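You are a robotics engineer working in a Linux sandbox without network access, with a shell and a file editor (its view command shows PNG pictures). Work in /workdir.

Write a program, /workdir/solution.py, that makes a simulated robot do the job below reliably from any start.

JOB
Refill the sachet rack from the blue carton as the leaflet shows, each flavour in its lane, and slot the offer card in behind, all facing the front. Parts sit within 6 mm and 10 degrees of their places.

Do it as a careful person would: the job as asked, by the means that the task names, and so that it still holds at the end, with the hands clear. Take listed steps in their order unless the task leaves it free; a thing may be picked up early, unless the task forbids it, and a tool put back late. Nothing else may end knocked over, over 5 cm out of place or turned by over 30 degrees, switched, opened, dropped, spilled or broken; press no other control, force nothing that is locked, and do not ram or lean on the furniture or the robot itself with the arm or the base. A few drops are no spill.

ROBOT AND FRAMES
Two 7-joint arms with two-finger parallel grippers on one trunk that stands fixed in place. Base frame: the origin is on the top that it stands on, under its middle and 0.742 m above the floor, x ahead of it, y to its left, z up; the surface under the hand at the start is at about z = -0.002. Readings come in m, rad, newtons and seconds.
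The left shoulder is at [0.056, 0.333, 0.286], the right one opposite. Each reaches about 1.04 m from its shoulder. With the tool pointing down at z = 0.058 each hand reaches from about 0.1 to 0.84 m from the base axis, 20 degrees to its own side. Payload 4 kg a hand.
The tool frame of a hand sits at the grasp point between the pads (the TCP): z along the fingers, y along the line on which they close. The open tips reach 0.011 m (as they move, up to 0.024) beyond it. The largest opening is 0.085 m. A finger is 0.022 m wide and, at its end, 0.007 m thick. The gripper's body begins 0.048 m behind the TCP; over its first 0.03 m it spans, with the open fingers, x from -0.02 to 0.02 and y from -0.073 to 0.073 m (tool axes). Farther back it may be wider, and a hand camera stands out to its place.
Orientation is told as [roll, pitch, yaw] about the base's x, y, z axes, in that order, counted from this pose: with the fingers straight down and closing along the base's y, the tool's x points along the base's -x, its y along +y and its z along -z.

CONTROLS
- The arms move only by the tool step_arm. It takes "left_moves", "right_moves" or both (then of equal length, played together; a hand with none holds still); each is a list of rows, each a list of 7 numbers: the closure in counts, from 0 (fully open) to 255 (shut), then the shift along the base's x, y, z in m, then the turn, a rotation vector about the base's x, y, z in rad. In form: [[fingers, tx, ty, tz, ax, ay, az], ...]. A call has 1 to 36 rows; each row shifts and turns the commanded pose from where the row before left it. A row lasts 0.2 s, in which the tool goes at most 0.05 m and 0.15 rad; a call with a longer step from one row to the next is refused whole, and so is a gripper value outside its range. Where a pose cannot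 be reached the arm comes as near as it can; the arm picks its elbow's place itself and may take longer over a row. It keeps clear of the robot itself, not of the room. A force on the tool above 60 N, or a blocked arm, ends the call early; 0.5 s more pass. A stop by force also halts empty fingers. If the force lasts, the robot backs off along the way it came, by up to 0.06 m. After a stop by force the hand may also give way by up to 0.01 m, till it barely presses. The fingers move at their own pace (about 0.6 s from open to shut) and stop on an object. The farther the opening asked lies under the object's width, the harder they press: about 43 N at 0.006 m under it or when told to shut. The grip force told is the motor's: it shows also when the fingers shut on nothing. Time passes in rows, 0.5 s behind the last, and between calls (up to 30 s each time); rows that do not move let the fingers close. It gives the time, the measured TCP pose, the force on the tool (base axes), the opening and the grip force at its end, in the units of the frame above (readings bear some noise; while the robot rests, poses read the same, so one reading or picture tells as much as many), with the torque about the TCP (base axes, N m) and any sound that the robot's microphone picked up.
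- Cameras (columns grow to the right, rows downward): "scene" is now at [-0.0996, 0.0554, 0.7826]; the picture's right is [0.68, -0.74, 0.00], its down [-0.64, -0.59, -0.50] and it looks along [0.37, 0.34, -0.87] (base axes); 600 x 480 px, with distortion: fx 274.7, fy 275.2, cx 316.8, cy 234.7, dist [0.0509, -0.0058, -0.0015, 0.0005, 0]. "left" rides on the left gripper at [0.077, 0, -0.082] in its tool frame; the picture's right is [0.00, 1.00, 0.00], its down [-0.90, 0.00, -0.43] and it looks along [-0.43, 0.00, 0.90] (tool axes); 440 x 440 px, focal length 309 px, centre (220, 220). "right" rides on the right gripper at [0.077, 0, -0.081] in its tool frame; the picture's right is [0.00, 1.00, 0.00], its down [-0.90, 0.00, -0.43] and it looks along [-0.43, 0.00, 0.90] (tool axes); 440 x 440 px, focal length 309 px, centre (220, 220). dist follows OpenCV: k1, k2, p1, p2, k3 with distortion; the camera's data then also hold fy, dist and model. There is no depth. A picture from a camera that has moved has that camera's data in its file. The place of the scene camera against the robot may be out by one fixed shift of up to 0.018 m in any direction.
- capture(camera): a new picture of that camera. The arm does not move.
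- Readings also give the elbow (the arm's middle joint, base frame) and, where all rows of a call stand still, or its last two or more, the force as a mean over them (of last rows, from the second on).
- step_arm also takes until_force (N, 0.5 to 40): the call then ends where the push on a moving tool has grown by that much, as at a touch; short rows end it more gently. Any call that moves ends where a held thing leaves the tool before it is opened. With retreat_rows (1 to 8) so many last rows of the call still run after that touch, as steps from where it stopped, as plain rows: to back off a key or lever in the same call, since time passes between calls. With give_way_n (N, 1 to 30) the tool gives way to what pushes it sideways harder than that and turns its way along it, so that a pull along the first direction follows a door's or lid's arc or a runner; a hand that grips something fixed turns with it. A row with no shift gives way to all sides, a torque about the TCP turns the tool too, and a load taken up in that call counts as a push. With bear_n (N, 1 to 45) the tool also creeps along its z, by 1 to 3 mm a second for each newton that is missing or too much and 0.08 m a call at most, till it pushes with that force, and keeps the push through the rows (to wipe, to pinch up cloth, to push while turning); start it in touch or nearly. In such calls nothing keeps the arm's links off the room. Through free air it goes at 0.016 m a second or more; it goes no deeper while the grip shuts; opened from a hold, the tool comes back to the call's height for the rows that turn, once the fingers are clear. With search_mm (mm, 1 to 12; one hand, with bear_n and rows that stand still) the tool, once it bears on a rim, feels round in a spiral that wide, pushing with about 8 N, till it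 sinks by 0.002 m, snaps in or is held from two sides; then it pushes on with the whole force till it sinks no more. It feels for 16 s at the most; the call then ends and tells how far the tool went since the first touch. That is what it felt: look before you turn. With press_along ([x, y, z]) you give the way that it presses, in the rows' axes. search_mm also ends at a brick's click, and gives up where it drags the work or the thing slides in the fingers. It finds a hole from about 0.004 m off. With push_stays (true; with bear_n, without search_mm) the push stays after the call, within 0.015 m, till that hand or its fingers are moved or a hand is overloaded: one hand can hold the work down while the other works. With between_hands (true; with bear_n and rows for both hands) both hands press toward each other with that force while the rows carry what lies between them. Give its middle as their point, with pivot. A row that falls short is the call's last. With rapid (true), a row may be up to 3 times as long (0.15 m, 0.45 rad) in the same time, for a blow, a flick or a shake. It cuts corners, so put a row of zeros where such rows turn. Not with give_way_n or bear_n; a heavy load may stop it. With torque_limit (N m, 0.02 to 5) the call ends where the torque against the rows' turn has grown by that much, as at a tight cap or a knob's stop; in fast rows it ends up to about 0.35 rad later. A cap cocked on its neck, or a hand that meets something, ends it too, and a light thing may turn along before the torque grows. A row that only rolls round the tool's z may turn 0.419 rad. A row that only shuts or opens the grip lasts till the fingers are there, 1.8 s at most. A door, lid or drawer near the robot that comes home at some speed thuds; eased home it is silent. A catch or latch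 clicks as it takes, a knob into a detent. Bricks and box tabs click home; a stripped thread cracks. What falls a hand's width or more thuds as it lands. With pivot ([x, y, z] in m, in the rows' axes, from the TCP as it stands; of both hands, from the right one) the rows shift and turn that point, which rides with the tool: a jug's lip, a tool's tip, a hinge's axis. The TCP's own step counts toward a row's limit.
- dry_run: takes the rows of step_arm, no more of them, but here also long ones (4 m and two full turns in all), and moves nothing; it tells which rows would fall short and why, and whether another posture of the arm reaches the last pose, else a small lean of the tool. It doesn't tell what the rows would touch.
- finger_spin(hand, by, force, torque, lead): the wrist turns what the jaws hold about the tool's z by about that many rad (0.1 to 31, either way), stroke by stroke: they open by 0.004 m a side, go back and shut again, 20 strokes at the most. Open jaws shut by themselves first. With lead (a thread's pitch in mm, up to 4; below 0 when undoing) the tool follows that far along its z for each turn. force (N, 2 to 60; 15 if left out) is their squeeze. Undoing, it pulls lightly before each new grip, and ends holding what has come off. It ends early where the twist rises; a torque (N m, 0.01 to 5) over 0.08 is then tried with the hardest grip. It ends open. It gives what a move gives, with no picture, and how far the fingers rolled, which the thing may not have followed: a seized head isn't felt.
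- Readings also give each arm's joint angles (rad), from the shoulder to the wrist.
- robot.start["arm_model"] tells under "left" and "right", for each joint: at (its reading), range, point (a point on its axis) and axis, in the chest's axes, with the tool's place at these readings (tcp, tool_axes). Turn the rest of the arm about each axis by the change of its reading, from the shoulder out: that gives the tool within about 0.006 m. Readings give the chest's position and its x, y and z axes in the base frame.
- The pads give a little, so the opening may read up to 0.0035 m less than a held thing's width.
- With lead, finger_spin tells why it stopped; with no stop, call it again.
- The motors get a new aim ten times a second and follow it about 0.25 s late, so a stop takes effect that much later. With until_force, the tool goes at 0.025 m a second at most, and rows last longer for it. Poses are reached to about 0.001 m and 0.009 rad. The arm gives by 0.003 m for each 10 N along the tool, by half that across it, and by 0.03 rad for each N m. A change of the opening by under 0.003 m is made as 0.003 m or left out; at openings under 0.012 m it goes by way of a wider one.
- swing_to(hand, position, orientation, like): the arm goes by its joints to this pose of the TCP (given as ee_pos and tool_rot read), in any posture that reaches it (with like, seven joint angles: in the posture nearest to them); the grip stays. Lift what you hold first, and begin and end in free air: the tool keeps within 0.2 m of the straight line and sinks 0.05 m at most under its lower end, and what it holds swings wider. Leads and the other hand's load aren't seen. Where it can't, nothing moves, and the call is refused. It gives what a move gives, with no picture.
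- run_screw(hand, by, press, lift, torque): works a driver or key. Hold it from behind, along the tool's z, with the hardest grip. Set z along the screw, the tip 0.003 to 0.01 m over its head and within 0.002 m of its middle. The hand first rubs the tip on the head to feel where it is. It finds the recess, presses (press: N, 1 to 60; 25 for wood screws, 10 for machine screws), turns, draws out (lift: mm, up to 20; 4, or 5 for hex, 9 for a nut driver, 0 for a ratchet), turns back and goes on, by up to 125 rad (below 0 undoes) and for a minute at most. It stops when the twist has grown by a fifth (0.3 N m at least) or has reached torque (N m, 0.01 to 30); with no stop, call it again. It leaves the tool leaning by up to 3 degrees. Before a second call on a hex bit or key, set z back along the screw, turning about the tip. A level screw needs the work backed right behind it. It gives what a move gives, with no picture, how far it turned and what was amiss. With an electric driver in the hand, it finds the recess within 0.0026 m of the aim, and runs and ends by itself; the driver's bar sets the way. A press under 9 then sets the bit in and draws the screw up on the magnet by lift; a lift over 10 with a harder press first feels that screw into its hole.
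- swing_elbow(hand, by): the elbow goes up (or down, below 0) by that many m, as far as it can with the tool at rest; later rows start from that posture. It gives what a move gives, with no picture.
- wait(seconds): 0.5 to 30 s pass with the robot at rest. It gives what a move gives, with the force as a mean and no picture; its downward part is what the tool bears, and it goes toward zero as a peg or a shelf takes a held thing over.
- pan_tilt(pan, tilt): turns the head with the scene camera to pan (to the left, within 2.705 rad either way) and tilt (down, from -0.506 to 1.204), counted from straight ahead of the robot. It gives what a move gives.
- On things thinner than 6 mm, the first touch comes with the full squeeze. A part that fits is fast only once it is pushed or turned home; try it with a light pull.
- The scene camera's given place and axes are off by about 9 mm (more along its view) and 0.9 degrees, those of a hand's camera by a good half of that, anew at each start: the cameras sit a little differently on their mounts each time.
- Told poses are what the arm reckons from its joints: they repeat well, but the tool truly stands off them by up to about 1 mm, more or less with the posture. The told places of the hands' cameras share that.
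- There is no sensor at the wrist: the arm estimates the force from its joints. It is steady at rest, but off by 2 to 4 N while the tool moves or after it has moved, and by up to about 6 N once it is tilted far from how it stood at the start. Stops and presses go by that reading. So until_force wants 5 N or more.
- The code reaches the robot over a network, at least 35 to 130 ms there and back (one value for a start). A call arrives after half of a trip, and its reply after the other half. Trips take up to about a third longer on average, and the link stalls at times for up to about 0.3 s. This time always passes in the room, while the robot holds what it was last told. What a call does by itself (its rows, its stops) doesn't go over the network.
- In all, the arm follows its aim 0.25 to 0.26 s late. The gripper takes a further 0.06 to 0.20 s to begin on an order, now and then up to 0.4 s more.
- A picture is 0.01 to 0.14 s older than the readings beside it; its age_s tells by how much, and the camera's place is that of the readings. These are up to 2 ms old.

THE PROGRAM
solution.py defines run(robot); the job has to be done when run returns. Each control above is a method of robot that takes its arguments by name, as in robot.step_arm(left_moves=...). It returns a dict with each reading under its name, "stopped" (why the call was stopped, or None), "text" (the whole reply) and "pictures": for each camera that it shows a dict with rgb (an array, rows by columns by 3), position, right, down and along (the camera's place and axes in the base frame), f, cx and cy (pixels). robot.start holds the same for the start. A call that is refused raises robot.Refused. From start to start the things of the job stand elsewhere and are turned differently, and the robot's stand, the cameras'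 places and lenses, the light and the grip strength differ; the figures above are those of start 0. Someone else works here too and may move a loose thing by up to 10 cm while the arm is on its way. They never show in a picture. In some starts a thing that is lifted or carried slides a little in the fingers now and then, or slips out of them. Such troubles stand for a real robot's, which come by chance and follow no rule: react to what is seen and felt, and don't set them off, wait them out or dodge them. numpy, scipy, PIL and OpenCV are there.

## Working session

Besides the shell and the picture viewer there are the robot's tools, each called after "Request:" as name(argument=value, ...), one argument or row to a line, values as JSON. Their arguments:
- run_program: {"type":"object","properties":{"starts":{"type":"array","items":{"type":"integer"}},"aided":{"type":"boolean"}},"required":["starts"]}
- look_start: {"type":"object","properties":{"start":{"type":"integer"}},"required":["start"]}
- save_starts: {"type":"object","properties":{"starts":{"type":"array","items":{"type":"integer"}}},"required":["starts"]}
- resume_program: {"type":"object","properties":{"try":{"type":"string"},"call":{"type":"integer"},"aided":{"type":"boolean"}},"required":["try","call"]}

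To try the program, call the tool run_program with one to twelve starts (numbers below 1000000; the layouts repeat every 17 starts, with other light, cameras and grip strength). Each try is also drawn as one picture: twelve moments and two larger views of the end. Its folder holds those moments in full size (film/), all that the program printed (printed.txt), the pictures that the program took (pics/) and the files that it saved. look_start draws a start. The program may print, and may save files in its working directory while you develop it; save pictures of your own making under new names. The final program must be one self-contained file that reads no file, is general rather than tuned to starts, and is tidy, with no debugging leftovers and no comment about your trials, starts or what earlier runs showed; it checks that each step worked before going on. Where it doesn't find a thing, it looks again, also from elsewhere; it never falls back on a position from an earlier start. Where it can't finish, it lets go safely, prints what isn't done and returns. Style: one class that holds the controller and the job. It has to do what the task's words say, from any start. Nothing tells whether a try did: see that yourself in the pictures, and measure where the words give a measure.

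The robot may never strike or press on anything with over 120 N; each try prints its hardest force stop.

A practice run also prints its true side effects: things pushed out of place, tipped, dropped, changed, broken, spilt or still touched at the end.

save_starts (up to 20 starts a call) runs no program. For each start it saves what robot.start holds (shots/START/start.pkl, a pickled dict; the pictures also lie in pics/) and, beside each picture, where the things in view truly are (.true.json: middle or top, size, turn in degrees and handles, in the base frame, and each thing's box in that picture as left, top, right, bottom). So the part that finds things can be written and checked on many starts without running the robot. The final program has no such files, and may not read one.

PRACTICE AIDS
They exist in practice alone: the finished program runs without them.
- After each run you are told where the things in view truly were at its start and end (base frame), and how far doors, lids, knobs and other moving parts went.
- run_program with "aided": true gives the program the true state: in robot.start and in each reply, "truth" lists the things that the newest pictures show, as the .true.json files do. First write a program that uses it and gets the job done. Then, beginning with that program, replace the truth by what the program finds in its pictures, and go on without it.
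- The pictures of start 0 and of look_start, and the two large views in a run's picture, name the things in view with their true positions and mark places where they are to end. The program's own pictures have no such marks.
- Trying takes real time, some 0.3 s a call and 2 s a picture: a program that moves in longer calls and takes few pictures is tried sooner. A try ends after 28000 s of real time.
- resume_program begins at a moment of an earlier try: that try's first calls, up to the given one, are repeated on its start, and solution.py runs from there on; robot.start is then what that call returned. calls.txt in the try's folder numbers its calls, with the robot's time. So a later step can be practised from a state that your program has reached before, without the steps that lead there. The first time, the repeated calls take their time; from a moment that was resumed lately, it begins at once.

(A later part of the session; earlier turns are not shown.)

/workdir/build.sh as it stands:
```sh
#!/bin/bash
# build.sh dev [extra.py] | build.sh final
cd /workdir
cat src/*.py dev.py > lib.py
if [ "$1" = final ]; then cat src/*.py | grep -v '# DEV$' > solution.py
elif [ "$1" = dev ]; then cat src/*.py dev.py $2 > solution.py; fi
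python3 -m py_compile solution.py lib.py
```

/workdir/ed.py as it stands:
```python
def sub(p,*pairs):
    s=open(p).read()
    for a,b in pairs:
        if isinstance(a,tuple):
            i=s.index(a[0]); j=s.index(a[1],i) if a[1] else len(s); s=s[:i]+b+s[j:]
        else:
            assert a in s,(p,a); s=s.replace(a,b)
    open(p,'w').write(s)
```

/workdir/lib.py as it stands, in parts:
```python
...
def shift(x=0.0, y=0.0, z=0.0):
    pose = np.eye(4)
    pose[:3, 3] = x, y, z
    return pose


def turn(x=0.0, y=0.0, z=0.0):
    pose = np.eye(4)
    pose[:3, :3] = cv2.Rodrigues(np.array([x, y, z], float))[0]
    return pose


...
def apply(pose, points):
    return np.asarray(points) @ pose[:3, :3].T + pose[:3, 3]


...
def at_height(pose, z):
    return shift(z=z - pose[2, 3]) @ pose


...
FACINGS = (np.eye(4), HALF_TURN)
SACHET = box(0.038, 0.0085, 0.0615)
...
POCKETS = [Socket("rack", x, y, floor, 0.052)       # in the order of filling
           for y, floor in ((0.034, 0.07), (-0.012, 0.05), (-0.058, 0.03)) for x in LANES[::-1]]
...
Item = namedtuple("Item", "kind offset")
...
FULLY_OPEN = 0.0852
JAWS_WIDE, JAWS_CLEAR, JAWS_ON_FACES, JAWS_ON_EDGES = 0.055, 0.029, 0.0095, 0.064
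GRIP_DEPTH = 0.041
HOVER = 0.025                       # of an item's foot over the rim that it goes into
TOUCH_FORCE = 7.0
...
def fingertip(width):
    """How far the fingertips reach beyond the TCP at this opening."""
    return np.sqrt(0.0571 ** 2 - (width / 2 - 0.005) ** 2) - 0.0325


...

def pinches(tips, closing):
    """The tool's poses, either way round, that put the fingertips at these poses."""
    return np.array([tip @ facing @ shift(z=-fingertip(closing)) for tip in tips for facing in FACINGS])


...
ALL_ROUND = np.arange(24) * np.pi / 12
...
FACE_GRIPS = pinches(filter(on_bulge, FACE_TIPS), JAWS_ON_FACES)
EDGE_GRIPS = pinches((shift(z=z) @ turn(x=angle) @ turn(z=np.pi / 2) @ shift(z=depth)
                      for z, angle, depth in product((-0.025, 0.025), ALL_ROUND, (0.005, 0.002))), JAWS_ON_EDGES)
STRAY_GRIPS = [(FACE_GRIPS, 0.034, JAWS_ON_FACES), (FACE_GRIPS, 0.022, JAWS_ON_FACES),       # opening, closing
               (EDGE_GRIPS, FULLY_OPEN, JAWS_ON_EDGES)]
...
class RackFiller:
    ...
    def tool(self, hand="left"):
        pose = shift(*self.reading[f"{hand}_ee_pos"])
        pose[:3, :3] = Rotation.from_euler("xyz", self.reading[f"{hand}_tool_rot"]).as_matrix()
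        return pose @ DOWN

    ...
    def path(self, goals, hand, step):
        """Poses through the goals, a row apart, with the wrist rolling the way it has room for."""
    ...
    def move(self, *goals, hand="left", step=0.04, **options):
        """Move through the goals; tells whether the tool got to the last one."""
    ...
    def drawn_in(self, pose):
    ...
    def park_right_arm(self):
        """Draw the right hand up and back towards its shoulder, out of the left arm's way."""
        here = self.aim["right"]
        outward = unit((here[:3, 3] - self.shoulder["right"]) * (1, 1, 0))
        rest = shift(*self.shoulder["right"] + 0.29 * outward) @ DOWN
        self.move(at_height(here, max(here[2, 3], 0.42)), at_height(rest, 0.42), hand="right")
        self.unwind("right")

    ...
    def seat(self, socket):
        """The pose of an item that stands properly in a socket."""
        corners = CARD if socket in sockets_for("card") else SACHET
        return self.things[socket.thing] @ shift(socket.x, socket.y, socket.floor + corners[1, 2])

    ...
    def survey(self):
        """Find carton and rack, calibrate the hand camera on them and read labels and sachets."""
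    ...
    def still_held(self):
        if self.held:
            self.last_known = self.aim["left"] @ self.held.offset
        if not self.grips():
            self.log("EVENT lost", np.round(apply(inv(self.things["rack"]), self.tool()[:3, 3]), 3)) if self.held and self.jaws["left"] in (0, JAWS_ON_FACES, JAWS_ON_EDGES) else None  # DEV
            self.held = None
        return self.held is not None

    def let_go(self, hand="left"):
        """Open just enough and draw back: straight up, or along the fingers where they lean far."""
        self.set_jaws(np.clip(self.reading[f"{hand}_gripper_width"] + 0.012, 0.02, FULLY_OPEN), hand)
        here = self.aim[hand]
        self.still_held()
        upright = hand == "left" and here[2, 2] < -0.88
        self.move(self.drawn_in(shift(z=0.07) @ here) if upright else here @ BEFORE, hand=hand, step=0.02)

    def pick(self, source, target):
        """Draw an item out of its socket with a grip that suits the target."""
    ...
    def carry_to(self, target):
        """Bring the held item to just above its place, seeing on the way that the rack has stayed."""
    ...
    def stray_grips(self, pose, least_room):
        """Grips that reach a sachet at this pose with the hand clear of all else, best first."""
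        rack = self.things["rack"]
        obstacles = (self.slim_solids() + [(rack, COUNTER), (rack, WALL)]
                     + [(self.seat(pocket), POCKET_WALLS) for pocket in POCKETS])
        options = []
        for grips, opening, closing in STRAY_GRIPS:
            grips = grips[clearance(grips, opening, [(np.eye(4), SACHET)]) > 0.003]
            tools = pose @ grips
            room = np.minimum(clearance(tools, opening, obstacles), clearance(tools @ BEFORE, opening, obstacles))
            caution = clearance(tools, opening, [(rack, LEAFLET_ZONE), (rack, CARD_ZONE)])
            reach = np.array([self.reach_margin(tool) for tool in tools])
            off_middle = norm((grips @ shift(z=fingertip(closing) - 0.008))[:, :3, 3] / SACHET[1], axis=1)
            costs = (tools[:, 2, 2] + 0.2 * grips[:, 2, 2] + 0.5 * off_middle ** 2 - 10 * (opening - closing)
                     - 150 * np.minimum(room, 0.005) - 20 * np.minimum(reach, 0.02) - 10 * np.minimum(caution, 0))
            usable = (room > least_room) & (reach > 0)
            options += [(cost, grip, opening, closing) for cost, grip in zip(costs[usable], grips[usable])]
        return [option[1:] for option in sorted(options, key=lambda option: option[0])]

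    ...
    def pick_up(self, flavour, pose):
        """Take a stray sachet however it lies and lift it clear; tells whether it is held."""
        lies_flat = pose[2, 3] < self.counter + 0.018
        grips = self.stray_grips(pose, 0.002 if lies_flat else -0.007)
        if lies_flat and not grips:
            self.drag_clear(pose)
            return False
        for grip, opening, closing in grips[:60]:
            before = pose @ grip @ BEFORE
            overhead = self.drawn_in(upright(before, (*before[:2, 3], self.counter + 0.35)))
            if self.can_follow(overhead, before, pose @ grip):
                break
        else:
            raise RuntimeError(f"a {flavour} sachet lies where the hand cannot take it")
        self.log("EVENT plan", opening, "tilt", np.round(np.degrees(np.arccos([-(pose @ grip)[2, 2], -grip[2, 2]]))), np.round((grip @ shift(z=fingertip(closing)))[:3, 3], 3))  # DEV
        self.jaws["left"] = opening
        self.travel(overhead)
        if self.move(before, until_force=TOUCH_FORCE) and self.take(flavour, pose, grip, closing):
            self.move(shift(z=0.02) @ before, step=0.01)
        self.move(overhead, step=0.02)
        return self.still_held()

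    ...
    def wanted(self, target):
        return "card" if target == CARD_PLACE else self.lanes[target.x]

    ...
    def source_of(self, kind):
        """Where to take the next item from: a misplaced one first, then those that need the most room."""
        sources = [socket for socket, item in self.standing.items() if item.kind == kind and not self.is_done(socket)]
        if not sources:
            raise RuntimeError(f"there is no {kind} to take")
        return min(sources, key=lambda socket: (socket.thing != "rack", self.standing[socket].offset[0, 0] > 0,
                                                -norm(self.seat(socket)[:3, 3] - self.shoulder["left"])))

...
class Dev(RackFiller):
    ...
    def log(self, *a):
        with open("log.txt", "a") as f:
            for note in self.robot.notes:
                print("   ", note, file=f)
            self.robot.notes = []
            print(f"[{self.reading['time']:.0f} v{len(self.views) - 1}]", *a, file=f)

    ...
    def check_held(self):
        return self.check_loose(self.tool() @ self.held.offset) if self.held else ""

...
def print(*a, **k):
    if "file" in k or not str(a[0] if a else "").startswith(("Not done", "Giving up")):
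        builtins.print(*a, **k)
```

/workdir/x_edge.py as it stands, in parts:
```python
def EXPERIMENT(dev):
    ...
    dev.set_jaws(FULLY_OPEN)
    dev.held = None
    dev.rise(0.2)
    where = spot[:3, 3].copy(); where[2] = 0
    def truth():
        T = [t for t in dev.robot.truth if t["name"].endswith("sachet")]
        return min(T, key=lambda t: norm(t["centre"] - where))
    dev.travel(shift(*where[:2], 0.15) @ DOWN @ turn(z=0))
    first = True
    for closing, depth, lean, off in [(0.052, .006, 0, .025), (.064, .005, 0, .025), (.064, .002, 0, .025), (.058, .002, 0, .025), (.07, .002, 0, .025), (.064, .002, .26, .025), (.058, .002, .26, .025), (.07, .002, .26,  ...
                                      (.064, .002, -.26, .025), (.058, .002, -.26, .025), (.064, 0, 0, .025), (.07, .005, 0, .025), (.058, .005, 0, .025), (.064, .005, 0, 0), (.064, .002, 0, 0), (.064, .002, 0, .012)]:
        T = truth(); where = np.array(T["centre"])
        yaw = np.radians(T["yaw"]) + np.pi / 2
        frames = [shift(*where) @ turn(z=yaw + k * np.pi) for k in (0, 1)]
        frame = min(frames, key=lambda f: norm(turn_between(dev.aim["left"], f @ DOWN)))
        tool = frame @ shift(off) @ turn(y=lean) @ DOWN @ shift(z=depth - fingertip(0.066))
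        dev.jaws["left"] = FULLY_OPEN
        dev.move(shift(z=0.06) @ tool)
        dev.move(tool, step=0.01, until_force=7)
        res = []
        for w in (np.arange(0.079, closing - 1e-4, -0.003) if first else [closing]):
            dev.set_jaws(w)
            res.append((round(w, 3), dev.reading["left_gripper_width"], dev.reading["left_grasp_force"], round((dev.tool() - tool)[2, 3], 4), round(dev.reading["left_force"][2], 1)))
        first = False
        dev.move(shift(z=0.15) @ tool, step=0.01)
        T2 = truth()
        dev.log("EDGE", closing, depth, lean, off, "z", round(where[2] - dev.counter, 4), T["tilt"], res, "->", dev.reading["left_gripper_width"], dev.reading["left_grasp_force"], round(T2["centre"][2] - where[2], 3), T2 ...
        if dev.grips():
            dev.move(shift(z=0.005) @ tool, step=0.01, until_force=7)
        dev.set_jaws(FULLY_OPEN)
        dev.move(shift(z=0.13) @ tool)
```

Request:
run_program(
  starts=[5],
  aided=true,
)

```text
start 5: the program ran to its end; ended at 332 s after 155 calls; force stops 0; side effects: none; picture: runs/030_start5/film.png
truly, at the start (base frame, m): sachet rack middle [0.33, 0.409, 0.055], turned -130.0 degrees; corn cracker sachet middle [0.386, 0.731, 0.059], turned -125.0 degrees; lime biscuit sachet middle [0.337, 0.66, 0.059], turned -125.0 degrees; sea salt cracker sachet middle [0.419, 0.708, 0.059], turned 55.0 degrees; lime biscuit sachet middle [0.452, 0.685, 0.059], turned -125.0 degrees; corn cracker sachet middle [0.403, 0.614, 0.059], turned 55.0 degrees; sea salt cracker sachet middle [0.436, 0.591, 0.059], turned -125.0 degrees; sea salt cracker sachet middle [0.518, 0.639, 0.059], turned -125.0 degrees; corn cracker sachet middle [0.469, 0.569, 0.059], turned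 -125.0 degrees; lime biscuit sachet middle [0.551, 0.616, 0.059], turned 55.0 degrees; offer card middle [0.091, 0.161, 0.1], turned -111.0 degrees; sachet rack leaflet middle [0.537, 0.112, 0.126], turned -110.0 degrees; plum cracker sachet middle [0.37, 0.637, 0.059], turned -125.0 degrees; plum cracker sachet middle [0.485, 0.662, 0.059], turned -125.0 degrees; blue refill carton middle [0.444, 0.638, 0.025], turned -125.0 degrees
truly, at the end (base frame, m): sachet rack middle [0.33, 0.409, 0.055], turned -130.0 degrees; lime biscuit sachet middle [0.337, 0.66, 0.059], turned -125.0 degrees; sea salt cracker sachet middle [0.419, 0.708, 0.059], turned 55.0 degrees; lime biscuit sachet middle [0.452, 0.685, 0.059], turned -125.0 degrees; corn cracker sachet middle [0.403, 0.614, 0.059], turned 55.0 degrees; sea salt cracker sachet middle [0.436, 0.591, 0.059], turned -125.0 degrees; sea salt cracker sachet middle [0.518, 0.639, 0.059], turned -125.0 degrees; corn cracker sachet middle [0.469, 0.569, 0.059], turned -125.0 degrees; lime biscuit sachet middle [0.636, 0.511, 0.002], turned -42.0 degrees; offer card middle [0.091, 0.161, 0.1], turned -111.0 degrees; plum cracker sachet middle [0.485, 0.662, 0.059], turned -125.0 degrees; blue refill carton middle [0.444, 0.638, 0.025], turned -125.0 degrees; plum cracker sachet middle [0.37, 0.637, 0.059], turned -125.0 degrees; sachet rack leaflet middle [0.537, 0.112, 0.126], turned -110.0 degrees
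```

```bash
cd /workdir && grep -E "EDGE|TRACE|STOP" runs/030_start5/log.txt | sed 's/  */ /g' | cut -c1-520
```

```text
 STOP stopped in row 2 (left hand): the held thing left the tool; the commanded pose is now the measured one F [1.3, -0.9, 0.6]
[103 v13] EDGE 0.052 0.006 0 0.025 z 0.0099 90 [(0.079, 0.0789, 0.0, 0.0, 0.8), (0.076, 0.0759, 0.1, 0.0, 0.7), (0.073, 0.0716, 1.9, 0.0007, 2.6), (0.07, 0.0709, 1.9, -0.0008, 0.6), (0.067, 0.0663, 4.1, 0.0002, 2.5), (0.064, 0.0657, 5.7, 0.0003, 3.7), (0.061, 0.0634, 12.3, -0.0009, 0.1), (0.058, 0.0607, 9.3, -0.0007, 1.2), (0.055, 0.0587, 14.1, -0.0004, 2.1), (0.052, 0.0568, 16.0, 0.0001, 2.5)] -> 0.0568 15.5 0.15 90
 STOP stopped in row 6 (left hand): the held thing left the tool; the commanded pose is now the measured one F [-0.3, -0.6, -0.4]
[121 v13] EDGE 0.064 0.005 0 0.025 z 0.0099 90 [(0.064, 0.0677, 2.9, -0.0005, 1.5)] -> 0.064 0.0 0.0 90
 STOP stopped in row 2 (left hand): the held thing left the tool; the commanded pose is now the measured one F [-0.7, -0.7, -0.7]
[130 v13] EDGE 0.064 0.002 0 0.025 z 0.0099 90 [(0.064, 0.0653, 3.5, 0.0051, 5.0)] -> 0.064 0.2 0.0 90
 STOP stopped in row 1 (left hand): the held thing left the tool; the commanded pose is now the measured one F [-0.4, 0.2, 2.0]
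[140 v13] EDGE 0.058 0.002 0 0.025 z 0.0099 90 [(0.058, 0.0548, 15.0, 0.0084, 11.0)] -> 0.0578 2.9 0.012 92
[153 v13] EDGE 0.07 0.002 0 0.025 z 0.0099 90 [(0.07, 0.0703, 0.1, 0.0005, 1.5)] -> 0.07 0.0 0.0 90
[165 v13] EDGE 0.064 0.002 0.26 0.025 z 0.0099 90 [(0.064, 0.0597, 14.0, 0.0026, 6.7)] -> 0.0653 4.7 0.151 89
[185 v13] EDGE 0.058 0.002 0.26 0.025 z 0.0099 90 [(0.058, 0.0607, 11.0, 0.0032, 4.4)] -> 0.0604 9.0 0.147 90
[204 v13] EDGE 0.07 0.002 0.26 0.025 z 0.0099 90 [(0.07, 0.0709, 1.7, 0.001, 4.0)] -> 0.0709 1.9 0.149 90
 STOP stopped in row 6 (left hand): the held thing left the tool; the commanded pose is now the measured one F [1.2, -0.3, 0.1]
[222 v13] EDGE 0.064 0.002 -0.26 0.025 z 0.0099 90 [(0.064, 0.0597, 13.2, 0.0004, 1.6)] -> 0.0644 0.0 0.0 90
[234 v13] EDGE 0.058 0.002 -0.26 0.025 z 0.0099 90 [(0.058, 0.0611, 10.0, 0.0025, 2.4)] -> 0.0607 9.2 0.148 90
 STOP stopped in row 3 (left hand): the held thing left the tool; the commanded pose is now the measured one F [0.4, -0.4, -0.8]
[251 v13] EDGE 0.064 0 0 0.025 z 0.0099 90 [(0.064, 0.0624, 3.3, 0.0037, 3.3)] -> 0.064 0.0 0.0 90
 STOP stopped in row 2 (left hand): the held thing left the tool; the commanded pose is now the measured one F [0.5, 0.7, 0.2]
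[264 v13] EDGE 0.07 0.005 0 0.025 z 0.0099 90 [(0.07, 0.0709, 2.2, -0.0008, 0.2)] -> 0.0709 2.0 0.151 90
[283 v13] EDGE 0.058 0.005 0 0.025 z 0.0099 90 [(0.058, 0.0611, 9.8, 0.0028, 4.4)] -> 0.0607 8.7 0.148 91
 STOP stopped in row 4 (left hand): the held thing left the tool; the commanded pose is now the measured one F [1.1, 0.5, -0.3]
[300 v13] EDGE 0.064 0.005 0 0 z 0.0099 90 [(0.064, 0.0657, 7.8, 0.0002, -1.0)] -> 0.0644 0.2 0.0 90
 STOP stopped in row 3 (left hand): the held thing left the tool; the commanded pose is now the measured one F [-0.7, -0.6, -0.4]
[309 v13] EDGE 0.064 0.002 0 0 z 0.0099 90 [(0.064, 0.0647, 7.9, 0.0033, 5.4)] -> 0.0644 0.1 0.0 90
 STOP stopped in row 2 (left hand): the held thing left the tool; the commanded pose is now the measured one F [-0.3, -1.6, 0.1]
[322 v13] EDGE 0.064 0.002 0 0.012 z 0.0099 90 [(0.064, 0.0673, 8.6, 0.0006, 0.1)] -> 0.0657 3.8 0.15 90
```

```bash
cd /workdir && python3 - <<'EOF'
from ed import sub
sub('x_edge.py',
 (("    first = True\n", "        T = truth()"), """    first = False
    for closing, depth, lean, off in [(c, d, l, .025) for c in (.067,) for d in (.0045, .0065, .0085) for l in (0, .26, -.26, .52)] + [(.064, d, l, .025) for d in (.0045, .0065, .0085) for l in (0, .26)] + [(.06, .0065, l, .025) for l in (0, .26)]:
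"""),
 ("shift(z=depth - fingertip(0.066))", "shift(z=(depth - 0.011 * abs(np.sin(lean))) / np.cos(lean) - fingertip(0.076))"))
EOF
./build.sh dev x_edge.py
```

```text
(no output)
```

Request:
run_program(
  starts=[5],
  aided=true,
)

```text
start 5: the program ran to its end; ended at 375 s after 174 calls; force stops 0; side effects: none; picture: runs/031_start5/film.png
truly, at the start (base frame, m): sachet rack middle [0.33, 0.409, 0.055], turned -130.0 degrees; corn cracker sachet middle [0.386, 0.731, 0.059], turned -125.0 degrees; lime biscuit sachet middle [0.337, 0.66, 0.059], turned -125.0 degrees; sea salt cracker sachet middle [0.419, 0.708, 0.059], turned 55.0 degrees; lime biscuit sachet middle [0.452, 0.685, 0.059], turned -125.0 degrees; corn cracker sachet middle [0.403, 0.614, 0.059], turned 55.0 degrees; sea salt cracker sachet middle [0.436, 0.591, 0.059], turned -125.0 degrees; sea salt cracker sachet middle [0.518, 0.639, 0.059], turned -125.0 degrees; corn cracker sachet middle [0.469, 0.569, 0.059], turned -125.0 degrees; lime biscuit sachet middle [0.551, 0.616, 0.059], turned 55.0 degrees; offer card middle [0.091, 0.161, 0.1], turned -111.0 degrees; sachet rack leaflet middle [0.537, 0.112, 0.126], turned -110.0 degrees; plum cracker sachet middle [0.37, 0.637, 0.059], turned -125.0 degrees; plum cracker sachet middle [0.485, 0.662, 0.059], turned -125.0 degrees; blue refill carton middle [0.444, 0.638, 0.025], turned -125.0 degrees
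truly, at the end (base frame, m): sachet rack middle [0.33, 0.409, 0.055], turned -130.0 degrees; sea salt cracker sachet middle [0.419, 0.708, 0.059], turned 55.0 degrees; lime biscuit sachet middle [0.452, 0.685, 0.059], turned -125.0 degrees; corn cracker sachet middle [0.403, 0.614, 0.059], turned 55.0 degrees; sea salt cracker sachet middle [0.436, 0.591, 0.059], turned -125.0 degrees; sea salt cracker sachet middle [0.518, 0.639, 0.059], turned -125.0 degrees; corn cracker sachet middle [0.469, 0.569, 0.059], turned -125.0 degrees; lime biscuit sachet middle [0.626, 0.524, 0.002], turned -45.0 degrees; offer card middle [0.091, 0.161, 0.1], turned -111.0 degrees; plum cracker sachet middle [0.485, 0.662, 0.059], turned -125.0 degrees; blue refill carton middle [0.444, 0.638, 0.025], turned -125.0 degrees; plum cracker sachet middle [0.37, 0.637, 0.059], turned -125.0 degrees
```

```bash
cd /workdir && grep -E "EDGE|TRACE|STOP" runs/031_start5/log.txt | sed 's/  */ /g' | cut -c1-150
```

```text
 STOP stopped in row 2 (left hand): the held thing left the tool; the commanded pose is now the measured one F [0.3, 0.7, 1.5]
 STOP stopped in row 4 (left hand): the held thing left the tool; the commanded pose is now the measured one F [0.0, -0.6, -1.3]
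[91 v13] EDGE 0.067 0.0045 0 0.025 z 0.0096 90 [(0.067, 0.068, 6.8, 0.0002, 1.5)] -> 0.0667 0.0 0.0 90
[104 v13] EDGE 0.067 0.0045 0.26 0.025 z 0.0096 90 [(0.067, 0.0683, 3.9, 0.0023, 3.0)] -> 0.068 2.6 0.149 90
[123 v13] EDGE 0.067 0.0045 -0.26 0.025 z 0.0096 90 [(0.067, 0.0683, 4.1, 0.0006, 3.0)] -> 0.068 2.1 0.149 90
[137 v13] EDGE 0.067 0.0045 0.52 0.025 z 0.0096 90 [(0.067, 0.0667, 0.1, 0.0702, 1.0)] -> 0.0667 0.1 0.0 90
[150 v13] EDGE 0.067 0.0065 0 0.025 z 0.0096 90 [(0.067, 0.0677, 3.9, 0.0009, 3.2)] -> 0.0673 3.5 0.149 90
[169 v13] EDGE 0.067 0.0065 0.26 0.025 z 0.0096 90 [(0.067, 0.0683, 3.8, 0.0015, 2.0)] -> 0.068 2.5 0.149 90
 STOP stopped in row 2 (left hand): the held thing left the tool; the commanded pose is now the measured one F [0.6, 0.4, 1.3]
 STOP stopped in row 4 (left hand): the held thing left the tool; the commanded pose is now the measured one F [0.5, 1.6, -0.4]
[186 v13] EDGE 0.067 0.0065 -0.26 0.025 z 0.0096 90 [(0.067, 0.068, 5.9, 0.0005, 1.3)] -> 0.0673 0.0 0.0 90
[194 v13] EDGE 0.067 0.0065 0.52 0.025 z 0.0096 90 [(0.067, 0.0673, 0.0, 0.0697, 0.4)] -> 0.0673 0.1 0.0 90
[207 v13] EDGE 0.067 0.0085 0 0.025 z 0.0096 90 [(0.067, 0.0624, 12.8, 0.0043, 5.9)] -> 0.0673 3.6 0.147 88
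 STOP stopped in row 3 (left hand): the held thing left the tool; the commanded pose is now the measured one F [1.1, 0.4, 0.8]
[224 v13] EDGE 0.067 0.0085 0.26 0.025 z 0.0096 90 [(0.067, 0.068, 9.5, 0.0026, 5.5)] -> 0.0683 3.1 0.018 89
[239 v13] EDGE 0.067 0.0085 -0.26 0.025 z 0.0096 90 [(0.067, 0.0653, 0.0, 0.0032, 2.7)] -> 0.066 4.2 0.147 90
[253 v13] EDGE 0.067 0.0085 0.52 0.025 z 0.0096 90 [(0.067, 0.0673, 0.0, 0.0689, -0.2)] -> 0.0673 0.1 0.0 90
 STOP stopped in row 7 (left hand): the held thing left the tool; the commanded pose is now the measured one F [0.6, -0.1, -0.4]
[263 v13] EDGE 0.064 0.0045 0 0.025 z 0.0096 90 [(0.064, 0.0597, 13.6, 0.0026, 5.7)] -> 0.0644 0.1 0.0 90
[275 v13] EDGE 0.064 0.0045 0.26 0.025 z 0.0096 90 [(0.064, 0.0634, 22.4, 0.0027, 2.9)] -> 0.0653 4.1 0.148 89
 STOP stopped in row 7 (left hand): the held thing left the tool; the commanded pose is now the measured one F [1.6, 1.0, -0.2]
[293 v13] EDGE 0.064 0.0065 0 0.025 z 0.0096 90 [(0.064, 0.0657, 6.1, 0.0014, 3.8)] -> 0.064 0.0 0.0 90
 STOP stopped in row 4 (left hand): the held thing left the tool; the commanded pose is now the measured one F [0.3, -0.9, 0.7]
[303 v13] EDGE 0.064 0.0065 0.26 0.025 z 0.0096 90 [(0.064, 0.0647, 7.7, 0.0014, 2.9)] -> 0.064 0.0 0.0 90
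[316 v13] EDGE 0.064 0.0085 0 0.025 z 0.0096 90 [(0.064, 0.0657, 4.4, 0.0036, 5.1)] -> 0.0657 4.5 0.147 90
 STOP stopped in row 5 (left hand): the held thing left the tool; the commanded pose is now the measured one F [0.6, -1.2, 0.5]
[334 v13] EDGE 0.064 0.0085 0.26 0.025 z 0.0096 90 [(0.064, 0.0647, 2.6, 0.0035, 4.6)] -> 0.0634 0.0 0.0 90
[347 v13] EDGE 0.06 0.0065 0 0.025 z 0.0096 90 [(0.06, 0.0624, 7.7, 0.0028, 4.7)] -> 0.062 7.1 0.148 90
[366 v13] EDGE 0.06 0.0065 0.26 0.025 z 0.0096 90 [(0.06, 0.0611, 9.7, 0.0033, 4.8)] -> 0.062 7.3 0.149 90
```

```bash
cd /workdir && python3 - <<'EOF'
from ed import sub
sub('x_edge.py',
 (("    for closing, depth", "        T = truth()"), """    for closing, depth, lean, off in [(c, d, l, .025) for c in (.058, .058) for d in (.0045, .0065, .008) for l in (0, .26, -.26)]:
"""))
EOF
./build.sh dev x_edge.py
```

```text
(no output)
```

Request:
run_program(
  starts=[5],
  aided=true,
)

```text
start 5: the program ran to its end; ended at 277 s after 156 calls; force stops 0; side effects: none; picture: runs/032_start5/film.png
truly, at the start (base frame, m): sachet rack middle [0.33, 0.409, 0.055], turned -130.0 degrees; corn cracker sachet middle [0.386, 0.731, 0.059], turned -125.0 degrees; lime biscuit sachet middle [0.337, 0.66, 0.059], turned -125.0 degrees; sea salt cracker sachet middle [0.419, 0.708, 0.059], turned 55.0 degrees; lime biscuit sachet middle [0.452, 0.685, 0.059], turned -125.0 degrees; corn cracker sachet middle [0.403, 0.614, 0.059], turned 55.0 degrees; sea salt cracker sachet middle [0.436, 0.591, 0.059], turned -125.0 degrees; sea salt cracker sachet middle [0.518, 0.639, 0.059], turned -125.0 degrees; corn cracker sachet middle [0.469, 0.569, 0.059], turned -125.0 degrees; lime biscuit sachet middle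 [0.551, 0.616, 0.059], turned 55.0 degrees; offer card middle [0.091, 0.161, 0.1], turned -111.0 degrees; sachet rack leaflet middle [0.537, 0.112, 0.126], turned -110.0 degrees; plum cracker sachet middle [0.37, 0.637, 0.059], turned -125.0 degrees; plum cracker sachet middle [0.485, 0.662, 0.059], turned -125.0 degrees; blue refill carton middle [0.444, 0.638, 0.025], turned -125.0 degrees
truly, at the end (base frame, m): sachet rack middle [0.33, 0.409, 0.055], turned -130.0 degrees; corn cracker sachet middle [0.386, 0.731, 0.059], turned -125.0 degrees; lime biscuit sachet middle [0.337, 0.66, 0.059], turned -125.0 degrees; sea salt cracker sachet middle [0.419, 0.708, 0.059], turned 55.0 degrees; lime biscuit sachet middle [0.452, 0.685, 0.059], turned -125.0 degrees; corn cracker sachet middle [0.403, 0.614, 0.059], turned 55.0 degrees; sea salt cracker sachet middle [0.436, 0.591, 0.059], turned -125.0 degrees; sea salt cracker sachet middle [0.518, 0.639, 0.059], turned -125.0 degrees; corn cracker sachet middle [0.469, 0.569, 0.059], turned -125.0 degrees; lime biscuit sachet middle [0.765, 0.596, 0.002], turned 105.0 degrees; offer card middle [0.091, 0.161, 0.1], turned -111.0 degrees; plum cracker sachet middle [0.485, 0.662, 0.059], turned -125.0 degrees; blue refill carton middle [0.444, 0.638, 0.025], turned -125.0 degrees; plum cracker sachet middle [0.37, 0.637, 0.059], turned -125.0 degrees
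```

```bash
cd /workdir && grep -E "EDGE|TRACE|STOP" runs/032_start5/log.txt | sed 's/  */ /g' | cut -c1-130
```

```text
 STOP stopped in row 10 (left hand): the held thing left the tool; the commanded pose is now the measured one F [-0.8, -1.3, -0.5]
[81 v13] EDGE 0.058 0.0045 0 0.025 z 0.0098 90 [(0.058, 0.0584, 0.1, 0.0766, 0.9)] -> 0.0584 0.0 0.0 90
[88 v13] EDGE 0.058 0.0045 0.26 0.025 z 0.0098 90 [(0.058, 0.0584, 0.1, 0.0782, -1.1)] -> 0.0584 0.0 0.0 90
[101 v13] EDGE 0.058 0.0045 -0.26 0.025 z 0.0098 90 [(0.058, 0.0607, 11.3, 0.0029, 3.2)] -> 0.0601 9.3 0.148 90
[116 v13] EDGE 0.058 0.0065 0 0.025 z 0.0098 90 [(0.058, 0.0584, 0.1, 0.0993, 0.3)] -> 0.0584 0.1 0.0 90
[121 v13] EDGE 0.058 0.0065 0.26 0.025 z 0.0098 90 [(0.058, 0.0584, 0.1, 0.0964, 0.5)] -> 0.0584 0.1 0.0 90
[134 v13] EDGE 0.058 0.0065 -0.26 0.025 z 0.0098 90 [(0.058, 0.0611, 9.5, 0.0026, 1.5)] -> 0.0607 8.6 0.147 90
[149 v13] EDGE 0.058 0.008 0 0.025 z 0.0098 90 [(0.058, 0.0581, 0.0, 0.0984, -0.7)] -> 0.0581 0.1 0.0 90
[156 v13] EDGE 0.058 0.008 0.26 0.025 z 0.0098 90 [(0.058, 0.0581, 0.0, 0.0955, -0.5)] -> 0.0581 0.1 0.0 90
[169 v13] EDGE 0.058 0.008 -0.26 0.025 z 0.0098 90 [(0.058, 0.0607, 9.1, 0.0039, 3.3)] -> 0.0607 8.7 0.147 91
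[183 v13] EDGE 0.058 0.0045 0 0.025 z 0.0098 90 [(0.058, 0.0584, 0.1, 0.0953, 0.0)] -> 0.0584 0.1 0.0 90
[189 v13] EDGE 0.058 0.0045 0.26 0.025 z 0.0098 90 [(0.058, 0.0581, 0.0, 0.0946, -0.2)] -> 0.0581 0.0 0.0 90
[201 v13] EDGE 0.058 0.0045 -0.26 0.025 z 0.0098 90 [(0.058, 0.0604, 9.1, 0.0031, 3.3)] -> 0.0604 9.1 0.147 90
[216 v13] EDGE 0.058 0.0065 0 0.025 z 0.0098 90 [(0.058, 0.0584, 0.1, 0.0994, 0.1)] -> 0.0584 0.1 0.0 90
[222 v13] EDGE 0.058 0.0065 0.26 0.025 z 0.0098 90 [(0.058, 0.0584, 0.0, 0.0968, -1.5)] -> 0.0584 0.1 0.0 90
[235 v13] EDGE 0.058 0.0065 -0.26 0.025 z 0.0098 90 [(0.058, 0.0611, 9.4, 0.0037, 1.9)] -> 0.0604 9.0 0.146 90
[249 v13] EDGE 0.058 0.008 0 0.025 z 0.0098 90 [(0.058, 0.0584, 0.1, 0.0992, 0.3)] -> 0.0584 0.0 0.0 90
[256 v13] EDGE 0.058 0.008 0.26 0.025 z 0.0098 90 [(0.058, 0.0584, 0.0, 0.0969, -0.8)] -> 0.0584 0.0 0.0 90
[267 v13] EDGE 0.058 0.008 -0.26 0.025 z 0.0098 90 [(0.058, 0.0597, 11.3, 0.0043, 3.2)] -> 0.0607 9.1 0.146 91
```

```bash
cd /workdir
python3 - <<'EOF'
from ed import sub
sub('src/1_head.py',
 ("0.055, 0.029, 0.0095, 0.064", "0.055, 0.029, 0.0095, 0.058"),
 (("EDGE_GRIPS = pinches(", "STRAY_GRIPS = "), """EDGE_GRIPS = pinches((shift(z=z) @ turn(x=angle) @ turn(z=np.pi / 2) @ shift(z=0.007 - 0.011 * abs(np.cos(angle)))
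                      for z, angle in product((-0.025, 0.025), ALL_ROUND)), np.ptp(SACHET[:, 0]))
"""),
 ('''def pinches(tips, closing):
    """The tool's poses, either way round, that put the fingertips at these poses."""
    return np.array([tip @ facing @ shift(z=-fingertip(closing)) for tip in tips for facing in FACINGS])''',
  '''def pinches(tips, width):
    """The tool's poses, either way round, that put the fingertips at these poses at this opening."""
    return np.array([tip @ facing @ shift(z=-fingertip(width)) for tip in tips for facing in FACINGS])'''))
sub('src/6_job.py',
 ('np.clip(self.reading[f"{hand}_gripper_width"] + 0.012, 0.02, FULLY_OPEN)', 'np.clip(1.3 * self.reading[f"{hand}_gripper_width"] + 0.008, 0.02, FULLY_OPEN)'),
 ("(grips @ shift(z=fingertip(closing) - 0.008))[:, :3, 3] / SACHET[1], axis=1)", "(grips @ shift(z=fingertip(closing) - 0.008))[:, ::2, 3] / SACHET[1, ::2], axis=1)"),
 ("""        lies_flat = pose[2, 3] < self.counter + 0.018
""", """        lies_flat = pose[2, 3] < self.counter + 0.018
        if lies_flat:
            pose = at_height(pose, self.counter + 0.0095) @ turn(*np.cross([0, pose[2, 1], 0], pose[2, :3]))
"""),
 ("""            self.move(shift(z=0.02) @ before, step=0.01)
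""", """            self.move(self.drawn_in(shift(z=0.14) @ pose @ grip) if lies_flat else shift(z=0.02) @ before, step=0.01)
"""))
EOF
./build.sh lib; python3 - <<'EOF'
import sys; sys.path.insert(0,'/workdir')
from lib import *
for s in (1,-1):
    pose=turn(0.04,-0.03,0)@turn(z=1)@turn(x=s*np.pi/2)
    p=pose@turn(*np.cross([0, pose[2, 1], 0], pose[2, :3]))
    print(pose[:3,1].round(4),p[:3,1].round(4))
EOF
cat > x_torque.py <<'EOF'


def EXPERIMENT(dev):
    dev.park_right_arm(); dev.survey()
    plans = [[(.007, 0), (.007, 0), (0, 0), (-.005, 0), (-.01, 0)], [(-.007, 0), (0, 0), (.005, 0)], [(0, .009), (0, -.009), (.012, 0), (.006, 0), (0, 0), (-.006, 0), (-.012, 0)],
             [(-.012, 0), (-.005, 0), (.002, 0), (.009, 0), (.015, 0)], [(.005, 0), (-.002, 0), (-.008, 0)], [(-.005, 0), (.002, 0), (.008, 0)]]
    for t, plan in zip(POCKETS, plans):
        dev.jaws["left"] = FULLY_OPEN
        dev.pick(dev.source_of(dev.wanted(t)), t)
        if not dev.still_held() or not dev.carry_to(t):
            continue
        kind, in_tool = dev.held
        foot = [0, 0, SACHET[0, 2]]
        for x, y in plan:
            goal = dev.seat(t) @ shift(x, y)
            dev.move(shift(z=t.depth + HOVER) @ goal @ inv(in_tool), step=0.02)
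            r0 = dev.reading; h0 = dev.check_held()
            way = apply(goal, foot) - apply(dev.tool() @ in_tool, foot) - [0, 0, 0.002]
            dev.move(shift(*way) @ dev.aim["left"], step=0.005, until_force=TOUCH_FORCE)
            r1 = dev.reading
            short = (dev.tool() @ in_tool - goal)[2, 3]
            d = lambda k: np.round(np.subtract(r1[k], r0[k]) @ goal[:3, :3], 2)
            dev.log("TQ", x, y, "short", round(short, 3), "F", d("left_force"), "T", d("left_wrist_torque"), "T1", np.round(r1["left_wrist_torque"] @ goal[:3, :3], 2), h0[13:], "|", dev.check_held()[13:])
            if short < t.depth - 0.015:
                dev.let_go(); dev.standing[t] = Item(kind, np.eye(4))
                break
        else:
            return
EOF
./build.sh dev x_torque.py
```

```text
[-0.03   -0.04    0.9988] [-0.     -0.0001  1.    ]
[ 0.03    0.04   -0.9988] [ 0.      0.0001 -1.    ]
```

Request:
run_program(
  starts=[0,2],
  aided=true,
)

```text
start 0: the program ran to its end; ended at 248 s after 135 calls; force stops 0; side effects: none; picture: runs/033_start0/film.png
truly, at the start (base frame, m): sachet rack middle [0.339, 0.402, 0.059], turned -123.0 degrees; corn cracker sachet middle [0.417, 0.717, 0.063], turned -129.0 degrees; lime biscuit sachet middle [0.363, 0.65, 0.063], turned -129.0 degrees; sea salt cracker sachet middle [0.448, 0.692, 0.063], turned 51.0 degrees; lime biscuit sachet middle [0.48, 0.667, 0.063], turned -129.0 degrees; corn cracker sachet middle [0.426, 0.6, 0.063], turned 51.0 degrees; sea salt cracker sachet middle [0.457, 0.575, 0.063], turned -129.0 degrees; sea salt cracker sachet middle [0.542, 0.617, 0.063], turned -129.0 degrees; corn cracker sachet middle [0.488, 0.55, 0.063], turned -129.0 degrees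; lime biscuit sachet middle [0.573, 0.592, 0.063], turned 51.0 degrees; offer card middle [0.124, 0.149, 0.104], turned -133.0 degrees; plum cracker sachet middle [0.395, 0.625, 0.063], turned -129.0 degrees; sachet rack leaflet middle [0.596, 0.181, 0.13], turned -124.0 degrees; blue refill carton middle [0.468, 0.621, 0.029], turned -129.0 degrees; plum cracker sachet middle [0.511, 0.642, 0.063], turned -129.0 degrees; card holder middle [0.123, 0.15, 0.013], turned -133.0 degrees
truly, at the end (base frame, m): sachet rack middle [0.339, 0.402, 0.059], turned -123.0 degrees; corn cracker sachet middle [0.329, 0.41, 0.109], turned -123.0 degrees; lime biscuit sachet middle [0.363, 0.65, 0.063], turned -129.0 degrees; sea salt cracker sachet middle [0.319, 0.311, 0.129], turned -123.0 degrees; lime biscuit sachet middle [0.375, 0.48, 0.109], turned -122.0 degrees; corn cracker sachet middle [0.365, 0.383, 0.129], turned -123.0 degrees; sea salt cracker sachet middle [0.457, 0.575, 0.063], turned -129.0 degrees; sea salt cracker sachet middle [0.282, 0.334, 0.109], turned -123.0 degrees; corn cracker sachet middle [0.488, 0.55, 0.063], turned -129.0 degrees; lime biscuit sachet middle [0.412, 0.456, 0.129], turned -123.0 degrees; offer card middle [0.124, 0.149, 0.104], turned -133.0 degrees; plum cracker sachet middle [0.395, 0.625, 0.063], turned -129.0 degrees; blue refill carton middle [0.468, 0.621, 0.029], turned -129.0 degrees; plum cracker sachet middle [0.511, 0.642, 0.063], turned -129.0 degrees; sachet rack leaflet middle [0.596, 0.181, 0.13], turned -124.0 degrees

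start 2: the program ran to its end; ended at 251 s after 135 calls; force stops 0; side effects: none; picture: runs/033_start2/film.png
truly, at the start (base frame, m): sachet rack middle [0.349, 0.399, 0.057], turned -125.0 degrees; corn cracker sachet middle [0.403, 0.746, 0.061], turned -126.0 degrees; lime biscuit sachet middle [0.352, 0.677, 0.061], turned -126.0 degrees; sea salt cracker sachet middle [0.435, 0.723, 0.061], turned 54.0 degrees; lime biscuit sachet middle [0.467, 0.699, 0.061], turned -126.0 degrees; corn cracker sachet middle [0.416, 0.63, 0.061], turned 54.0 degrees; sea salt cracker sachet middle [0.449, 0.606, 0.061], turned -126.0 degrees; sea salt cracker sachet middle [0.532, 0.651, 0.061], turned -126.0 degrees; corn cracker sachet middle [0.481, 0.582, 0.061], turned -126.0 degrees; lime biscuit sachet middle [0.564, 0.628, 0.061], turned 54.0 degrees; offer card middle [0.183, 0.166, 0.102], turned -110.0 degrees; sachet rack leaflet middle [0.58, 0.178, 0.128], turned -120.0 degrees; plum cracker sachet middle [0.384, 0.653, 0.061], turned -126.0 degrees; card holder middle [0.181, 0.166, 0.011], turned -110.0 degrees; plum cracker sachet middle [0.5, 0.675, 0.061], turned -126.0 degrees; blue refill carton middle [0.458, 0.652, 0.027], turned -126.0 degrees
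truly, at the end (base frame, m): sachet rack middle [0.349, 0.399, 0.057], turned -125.0 degrees; corn cracker sachet middle [0.339, 0.406, 0.107], turned -125.0 degrees; lime biscuit sachet middle [0.352, 0.677, 0.061], turned -126.0 degrees; sea salt cracker sachet middle [0.324, 0.309, 0.127], turned -125.0 degrees; lime biscuit sachet middle [0.392, 0.479, 0.107], turned -125.0 degrees; corn cracker sachet middle [0.375, 0.378, 0.127], turned -125.0 degrees; sea salt cracker sachet middle [0.449, 0.606, 0.061], turned -126.0 degrees; sea salt cracker sachet middle [0.288, 0.334, 0.107], turned -125.0 degrees; corn cracker sachet middle [0.481, 0.582, 0.061], turned -126.0 degrees; lime biscuit sachet middle [0.426, 0.451, 0.127], turned -125.0 degrees; offer card middle [0.183, 0.166, 0.102], turned -110.0 degrees; plum cracker sachet middle [0.384, 0.653, 0.061], turned -126.0 degrees; blue refill carton middle [0.458, 0.652, 0.027], turned -126.0 degrees; plum cracker sachet middle [0.5, 0.675, 0.061], turned -126.0 degrees; sachet rack leaflet middle [0.58, 0.178, 0.128], turned -120.0 degrees; card holder middle [0.181, 0.166, 0.011], turned -110.0 degrees
```

```bash
cd /workdir && grep -h -E "TQ|TRACE" runs/033_start*/log.txt | sed 's/  */ /g;s/yaw [-0-9.]* //g;s/^\[[0-9 v]*\] TQ//' | cut -c1-200
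```

```text
 0.007 0 short 0.058 F [ 3.38 -1.76 1.8 ] T [ 0.28 0.42 -0.03] T1 [ 0.09 -0.16 0.01] [ 0.1 -0.8 -5.8] tilt 0/0 | [ 0.1 -1.2 -5.7] tilt 1/0
 0.007 0 short 0.06 F [-1.21 0.77 -0.6 ] T [-0.1 -0.17 0.12] T1 [-0.32 -0.2 0.11] [-0.3 -1.3 -5.6] tilt 1/0 | [-0.2 -0.9 -8.1] tilt 1/0
 0 0 short 0.009 F [0.33 1.16 0.1 ] T [-0.29 0.02 -0.03] T1 [-0.21 -0.34 -0.01] [ 0.1 -0.1 -8.5] tilt 1/0 | [-0.9 -1.3 -8. ] tilt 1/0
 -0.007 0 short 0.052 F [0.11 1.5 3. ] T [-0.26 -0.01 -0.14] T1 [-0.35 -0.05 0. ] [0.1 0.6 0.1] tilt 0/0 | [-0.1 0.5 -0.3] tilt 0/0
 0 0 short 0.001 F [ 1.94 -0.07 0.2 ] T [-0.09 0.3 0.21] T1 [-0.08 -0.13 0.13] [-0.2 0.4 -0.1] tilt 0/0 | [-0.4 0.3 -0.5] tilt 0/0
 0 0.009 short 0.057 F [1.92 0.16 1.9 ] T [-0.02 0.29 -0.09] T1 [-0.17 -0.18 0.04] [-0.2 0.2 -4.5] tilt 0/0 | [-0.6 0.5 -5.3] tilt 0/0
 0 -0.009 short 0.057 F [ 0.68 -0.51 2.2 ] T [0.19 0.06 0.08] T1 [-0.03 -0.23 0.03] [-0.5 0.6 -5.1] tilt 0/0 | [-0.3 0.8 -5. ] tilt 1/0
 0.012 0 short 0.056 F [-1.69 0.23 -0.1 ] T [ 0.13 -0.31 -0.02] T1 [-0.02 -0.3 0.04] [ 0. -0.1 -5.1] tilt 0/0 | [ 0.2 0.1 -4.5] tilt 2/0
 0.006 0 short 0.056 F [ 0.05 -0.44 1.6 ] T [ 0.15 -0.06 0.04] T1 [ 0.01 -0.52 0.05] [ 0.4 -0.8 -4.4] tilt 2/0 | [ 0.6 -0.5 -4.6] tilt 2/0
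 0 0 short 0.006 F [-0.85 -0.9 1. ] T [ 0.09 -0.04 0.17] T1 [-0.06 -0.16 0.05] [ 0.7 0.1 -4.5] tilt 2/0 | [ 0.7 -0.5 -4.8] tilt 2/0
 -0.012 0 short 0.052 F [0.44 0.05 0.4 ] T [-0.05 0.02 -0.06] T1 [-0.21 -0.42 0. ] [-0.3 -0.6 0.2] tilt 0/0 | [ 0.5 -0.6 -0.4] tilt 0/0
 -0.005 0 short 0.052 F [ 0.62 -2.09 1.7 ] T [ 0.36 0.14 -0.03] T1 [ 0.03 -0.44 -0.03] [-0.4 -0.4 -0.2] tilt 0/0 | [-0.3 -1. -0. ] tilt 0/0
 0.002 0 short 0.0 F [ 1.13 -0.47 0.9 ] T [ 0.07 0.14 -0.02] T1 [-0.22 -0.26 -0.03] [-0.6 -0.9 0.1] tilt 0/0 | [-0.3 -0.5 0.6] tilt 1/0
 0.005 0 short 0.052 F [ 3.94 -1.52 -0.7 ] T [0.2 0.49 0.11] T1 [-0.03 0.03 0.12] [ 0.8 0.4 -0.4] tilt 0/0 | [ 0.4 -0.2 0.2] tilt 1/0
 -0.002 0 short 0.0 F [-1.04 2.18 2.9 ] T [-0.11 -0.15 0.08] T1 [-0.06 -0.37 0.16] [ 1.2 -0.1 -0.1] tilt 1/0 | [ 0.8 -0.8 0.7] tilt 1/0
 -0.005 0 short 0.052 F [ 0.27 0.88 -2.9 ] T [-0.22 0.11 -0.05] T1 [ 0.01 -0.2 -0.04] [ 0.1 0.4 -0.1] tilt 0/0 | [-0.1 0.3 -0. ] tilt 1/0
 0.002 0 short 0.0 F [ 1.27 -1.44 2.4 ] T [0.17 0.22 0.08] T1 [ 0.14 -0.27 0.04] [ 0.6 -0.3 0.5] tilt 0/0 | [ 0.2 0.7 -0.3] tilt 0/0
 0.007 0 short 0.051 F [ 0.83 -1. -0.7 ] T [ 0.06 0.05 -0.06] T1 [ 0. -0.12 -0.14] [-1. 0.6 1.1] tilt 0/0 | [ 0.4 -0. 1.8] tilt 2/0
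 0.007 0 short 0.05 F [ 0.64 -0.04 1.3 ] T [0.16 0.2 0.07] T1 [ 0.12 0.07 -0.04] [0.1 0.9 1.4] tilt 2/0 | [0.7 0.3 2.1] tilt 3/0
 0 0 short 0.001 F [1.02 0.11 0.6 ] T [-0.02 0.19 0.1 ] T1 [-0.05 0.05 0.06] [-0.2 0.4 2.3] tilt 3/0 | [0. 0.1 2.5] tilt 2/0
 -0.007 0 short 0.053 F [0.72 1.24 1.6 ] T [-0.14 0.1 -0.05] T1 [-0.02 0.12 -0.08] [0.3 0.1 0.1] tilt 0/0 | [-0.3 -0.4 0.4] tilt 0/0
 0 0 short 0.001 F [ 1.59 -0.35 3.4 ] T [0. 0.29 0.02] T1 [-0.02 0.18 -0.09] [-0.5 0.5 0.2] tilt 0/0 | [-0.8 -0.4 0.3] tilt 0/0
 0 0.009 short 0.052 F [-1.72 0.87 1.7 ] T [-0.31 -0.26 0.03] T1 [ 0. -0.07 -0.04] [-1.2 0.7 1.4] tilt 0/0 | [-0.7 0.1 1.2] tilt 1/0
 0 -0.009 short 0.052 F [ 1.44 -2.04 0. ] T [0.39 0.19 0.15] T1 [ 0.08 0.15 -0.11] [-0.8 0.8 1.4] tilt 1/0 | [-0.8 0.1 1.5] tilt 1/0
 0.012 0 short 0.05 F [-0.99 0.53 2.5 ] T [-0.05 0. 0.05] T1 [-0.11 -0.17 -0.09] [-0.3 0.8 1.6] tilt 1/0 | [-0.2 -0.2 2.8] tilt 2/0
 0.006 0 short 0.049 F [-1.21 0.5 1.5 ] T [ 0.05 -0.18 -0.01] T1 [ 0. 0.01 -0.1 ] [0.3 0.6 2.3] tilt 2/0 | [0.9 0.4 2.7] tilt 4/0
 0 0 short 0.048 F [-1.61 -0.15 1.1 ] T [ 0.02 -0.29 0.09] T1 [ 0.02 -0.15 -0.03] [0.3 0.2 2.8] tilt 3/0 | [1.6 0.7 3.4] tilt 5/0
 -0.006 0 short 0.002 F [-0.56 2.18 4.8 ] T [-0.25 -0.09 0.09] T1 [-0.13 0.14 -0.05] [1.5 0.2 2.5] tilt 6/0 | [0.6 0.9 3.2] tilt 6/0
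 -0.012 0 short 0.052 F [-0.68 0.62 2.6 ] T [-0.12 -0.09 0.2 ] T1 [-0.01 0.08 0.01] [2. 0.1 1.8] tilt 0/0 | [2.1 0.2 1.4] tilt 0/0
 -0.005 0 short 0.051 F [-1.16 0.77 2.9 ] T [-0.08 -0.32 0.15] T1 [-0.01 -0.03 -0.02] [ 2.2 -0.4 1.5] tilt 0/0 | [1. 0. 1.6] tilt 1/0
 0.002 0 short 0.0 F [ 0.58 -0.82 4. ] T [0.06 0.08 0.12] T1 [ 0.08 0.14 -0.01] [1.1 0.1 1.9] tilt 1/0 | [ 2.2 -0.3 2. ] tilt 1/0
 0.005 0 short 0.051 F [2.74 0.1 0.7 ] T [0.14 0.56 0.11] T1 [0.09 0.22 0. ] [1.7 0.5 0.8] tilt 0/0 | [2.6 0.2 1.6] tilt 2/0
 -0.002 0 short 0.001 F [0.82 0.58 2. ] T [-0.07 0.13 0.11] T1 [ 0.08 0.22 -0.06] [1.9 0.6 1.2] tilt 2/0 | [2.2 0.6 1.3] tilt 2/0
 -0.005 0 short 0.0 F [-1.03 0.25 3.2 ] T [-0.07 -0.33 0.34] T1 [-0.04 -0.05 0.13] [1.6 0.1 0.9] tilt 0/0 | [1.7 0.4 1.5] tilt 0/0
```

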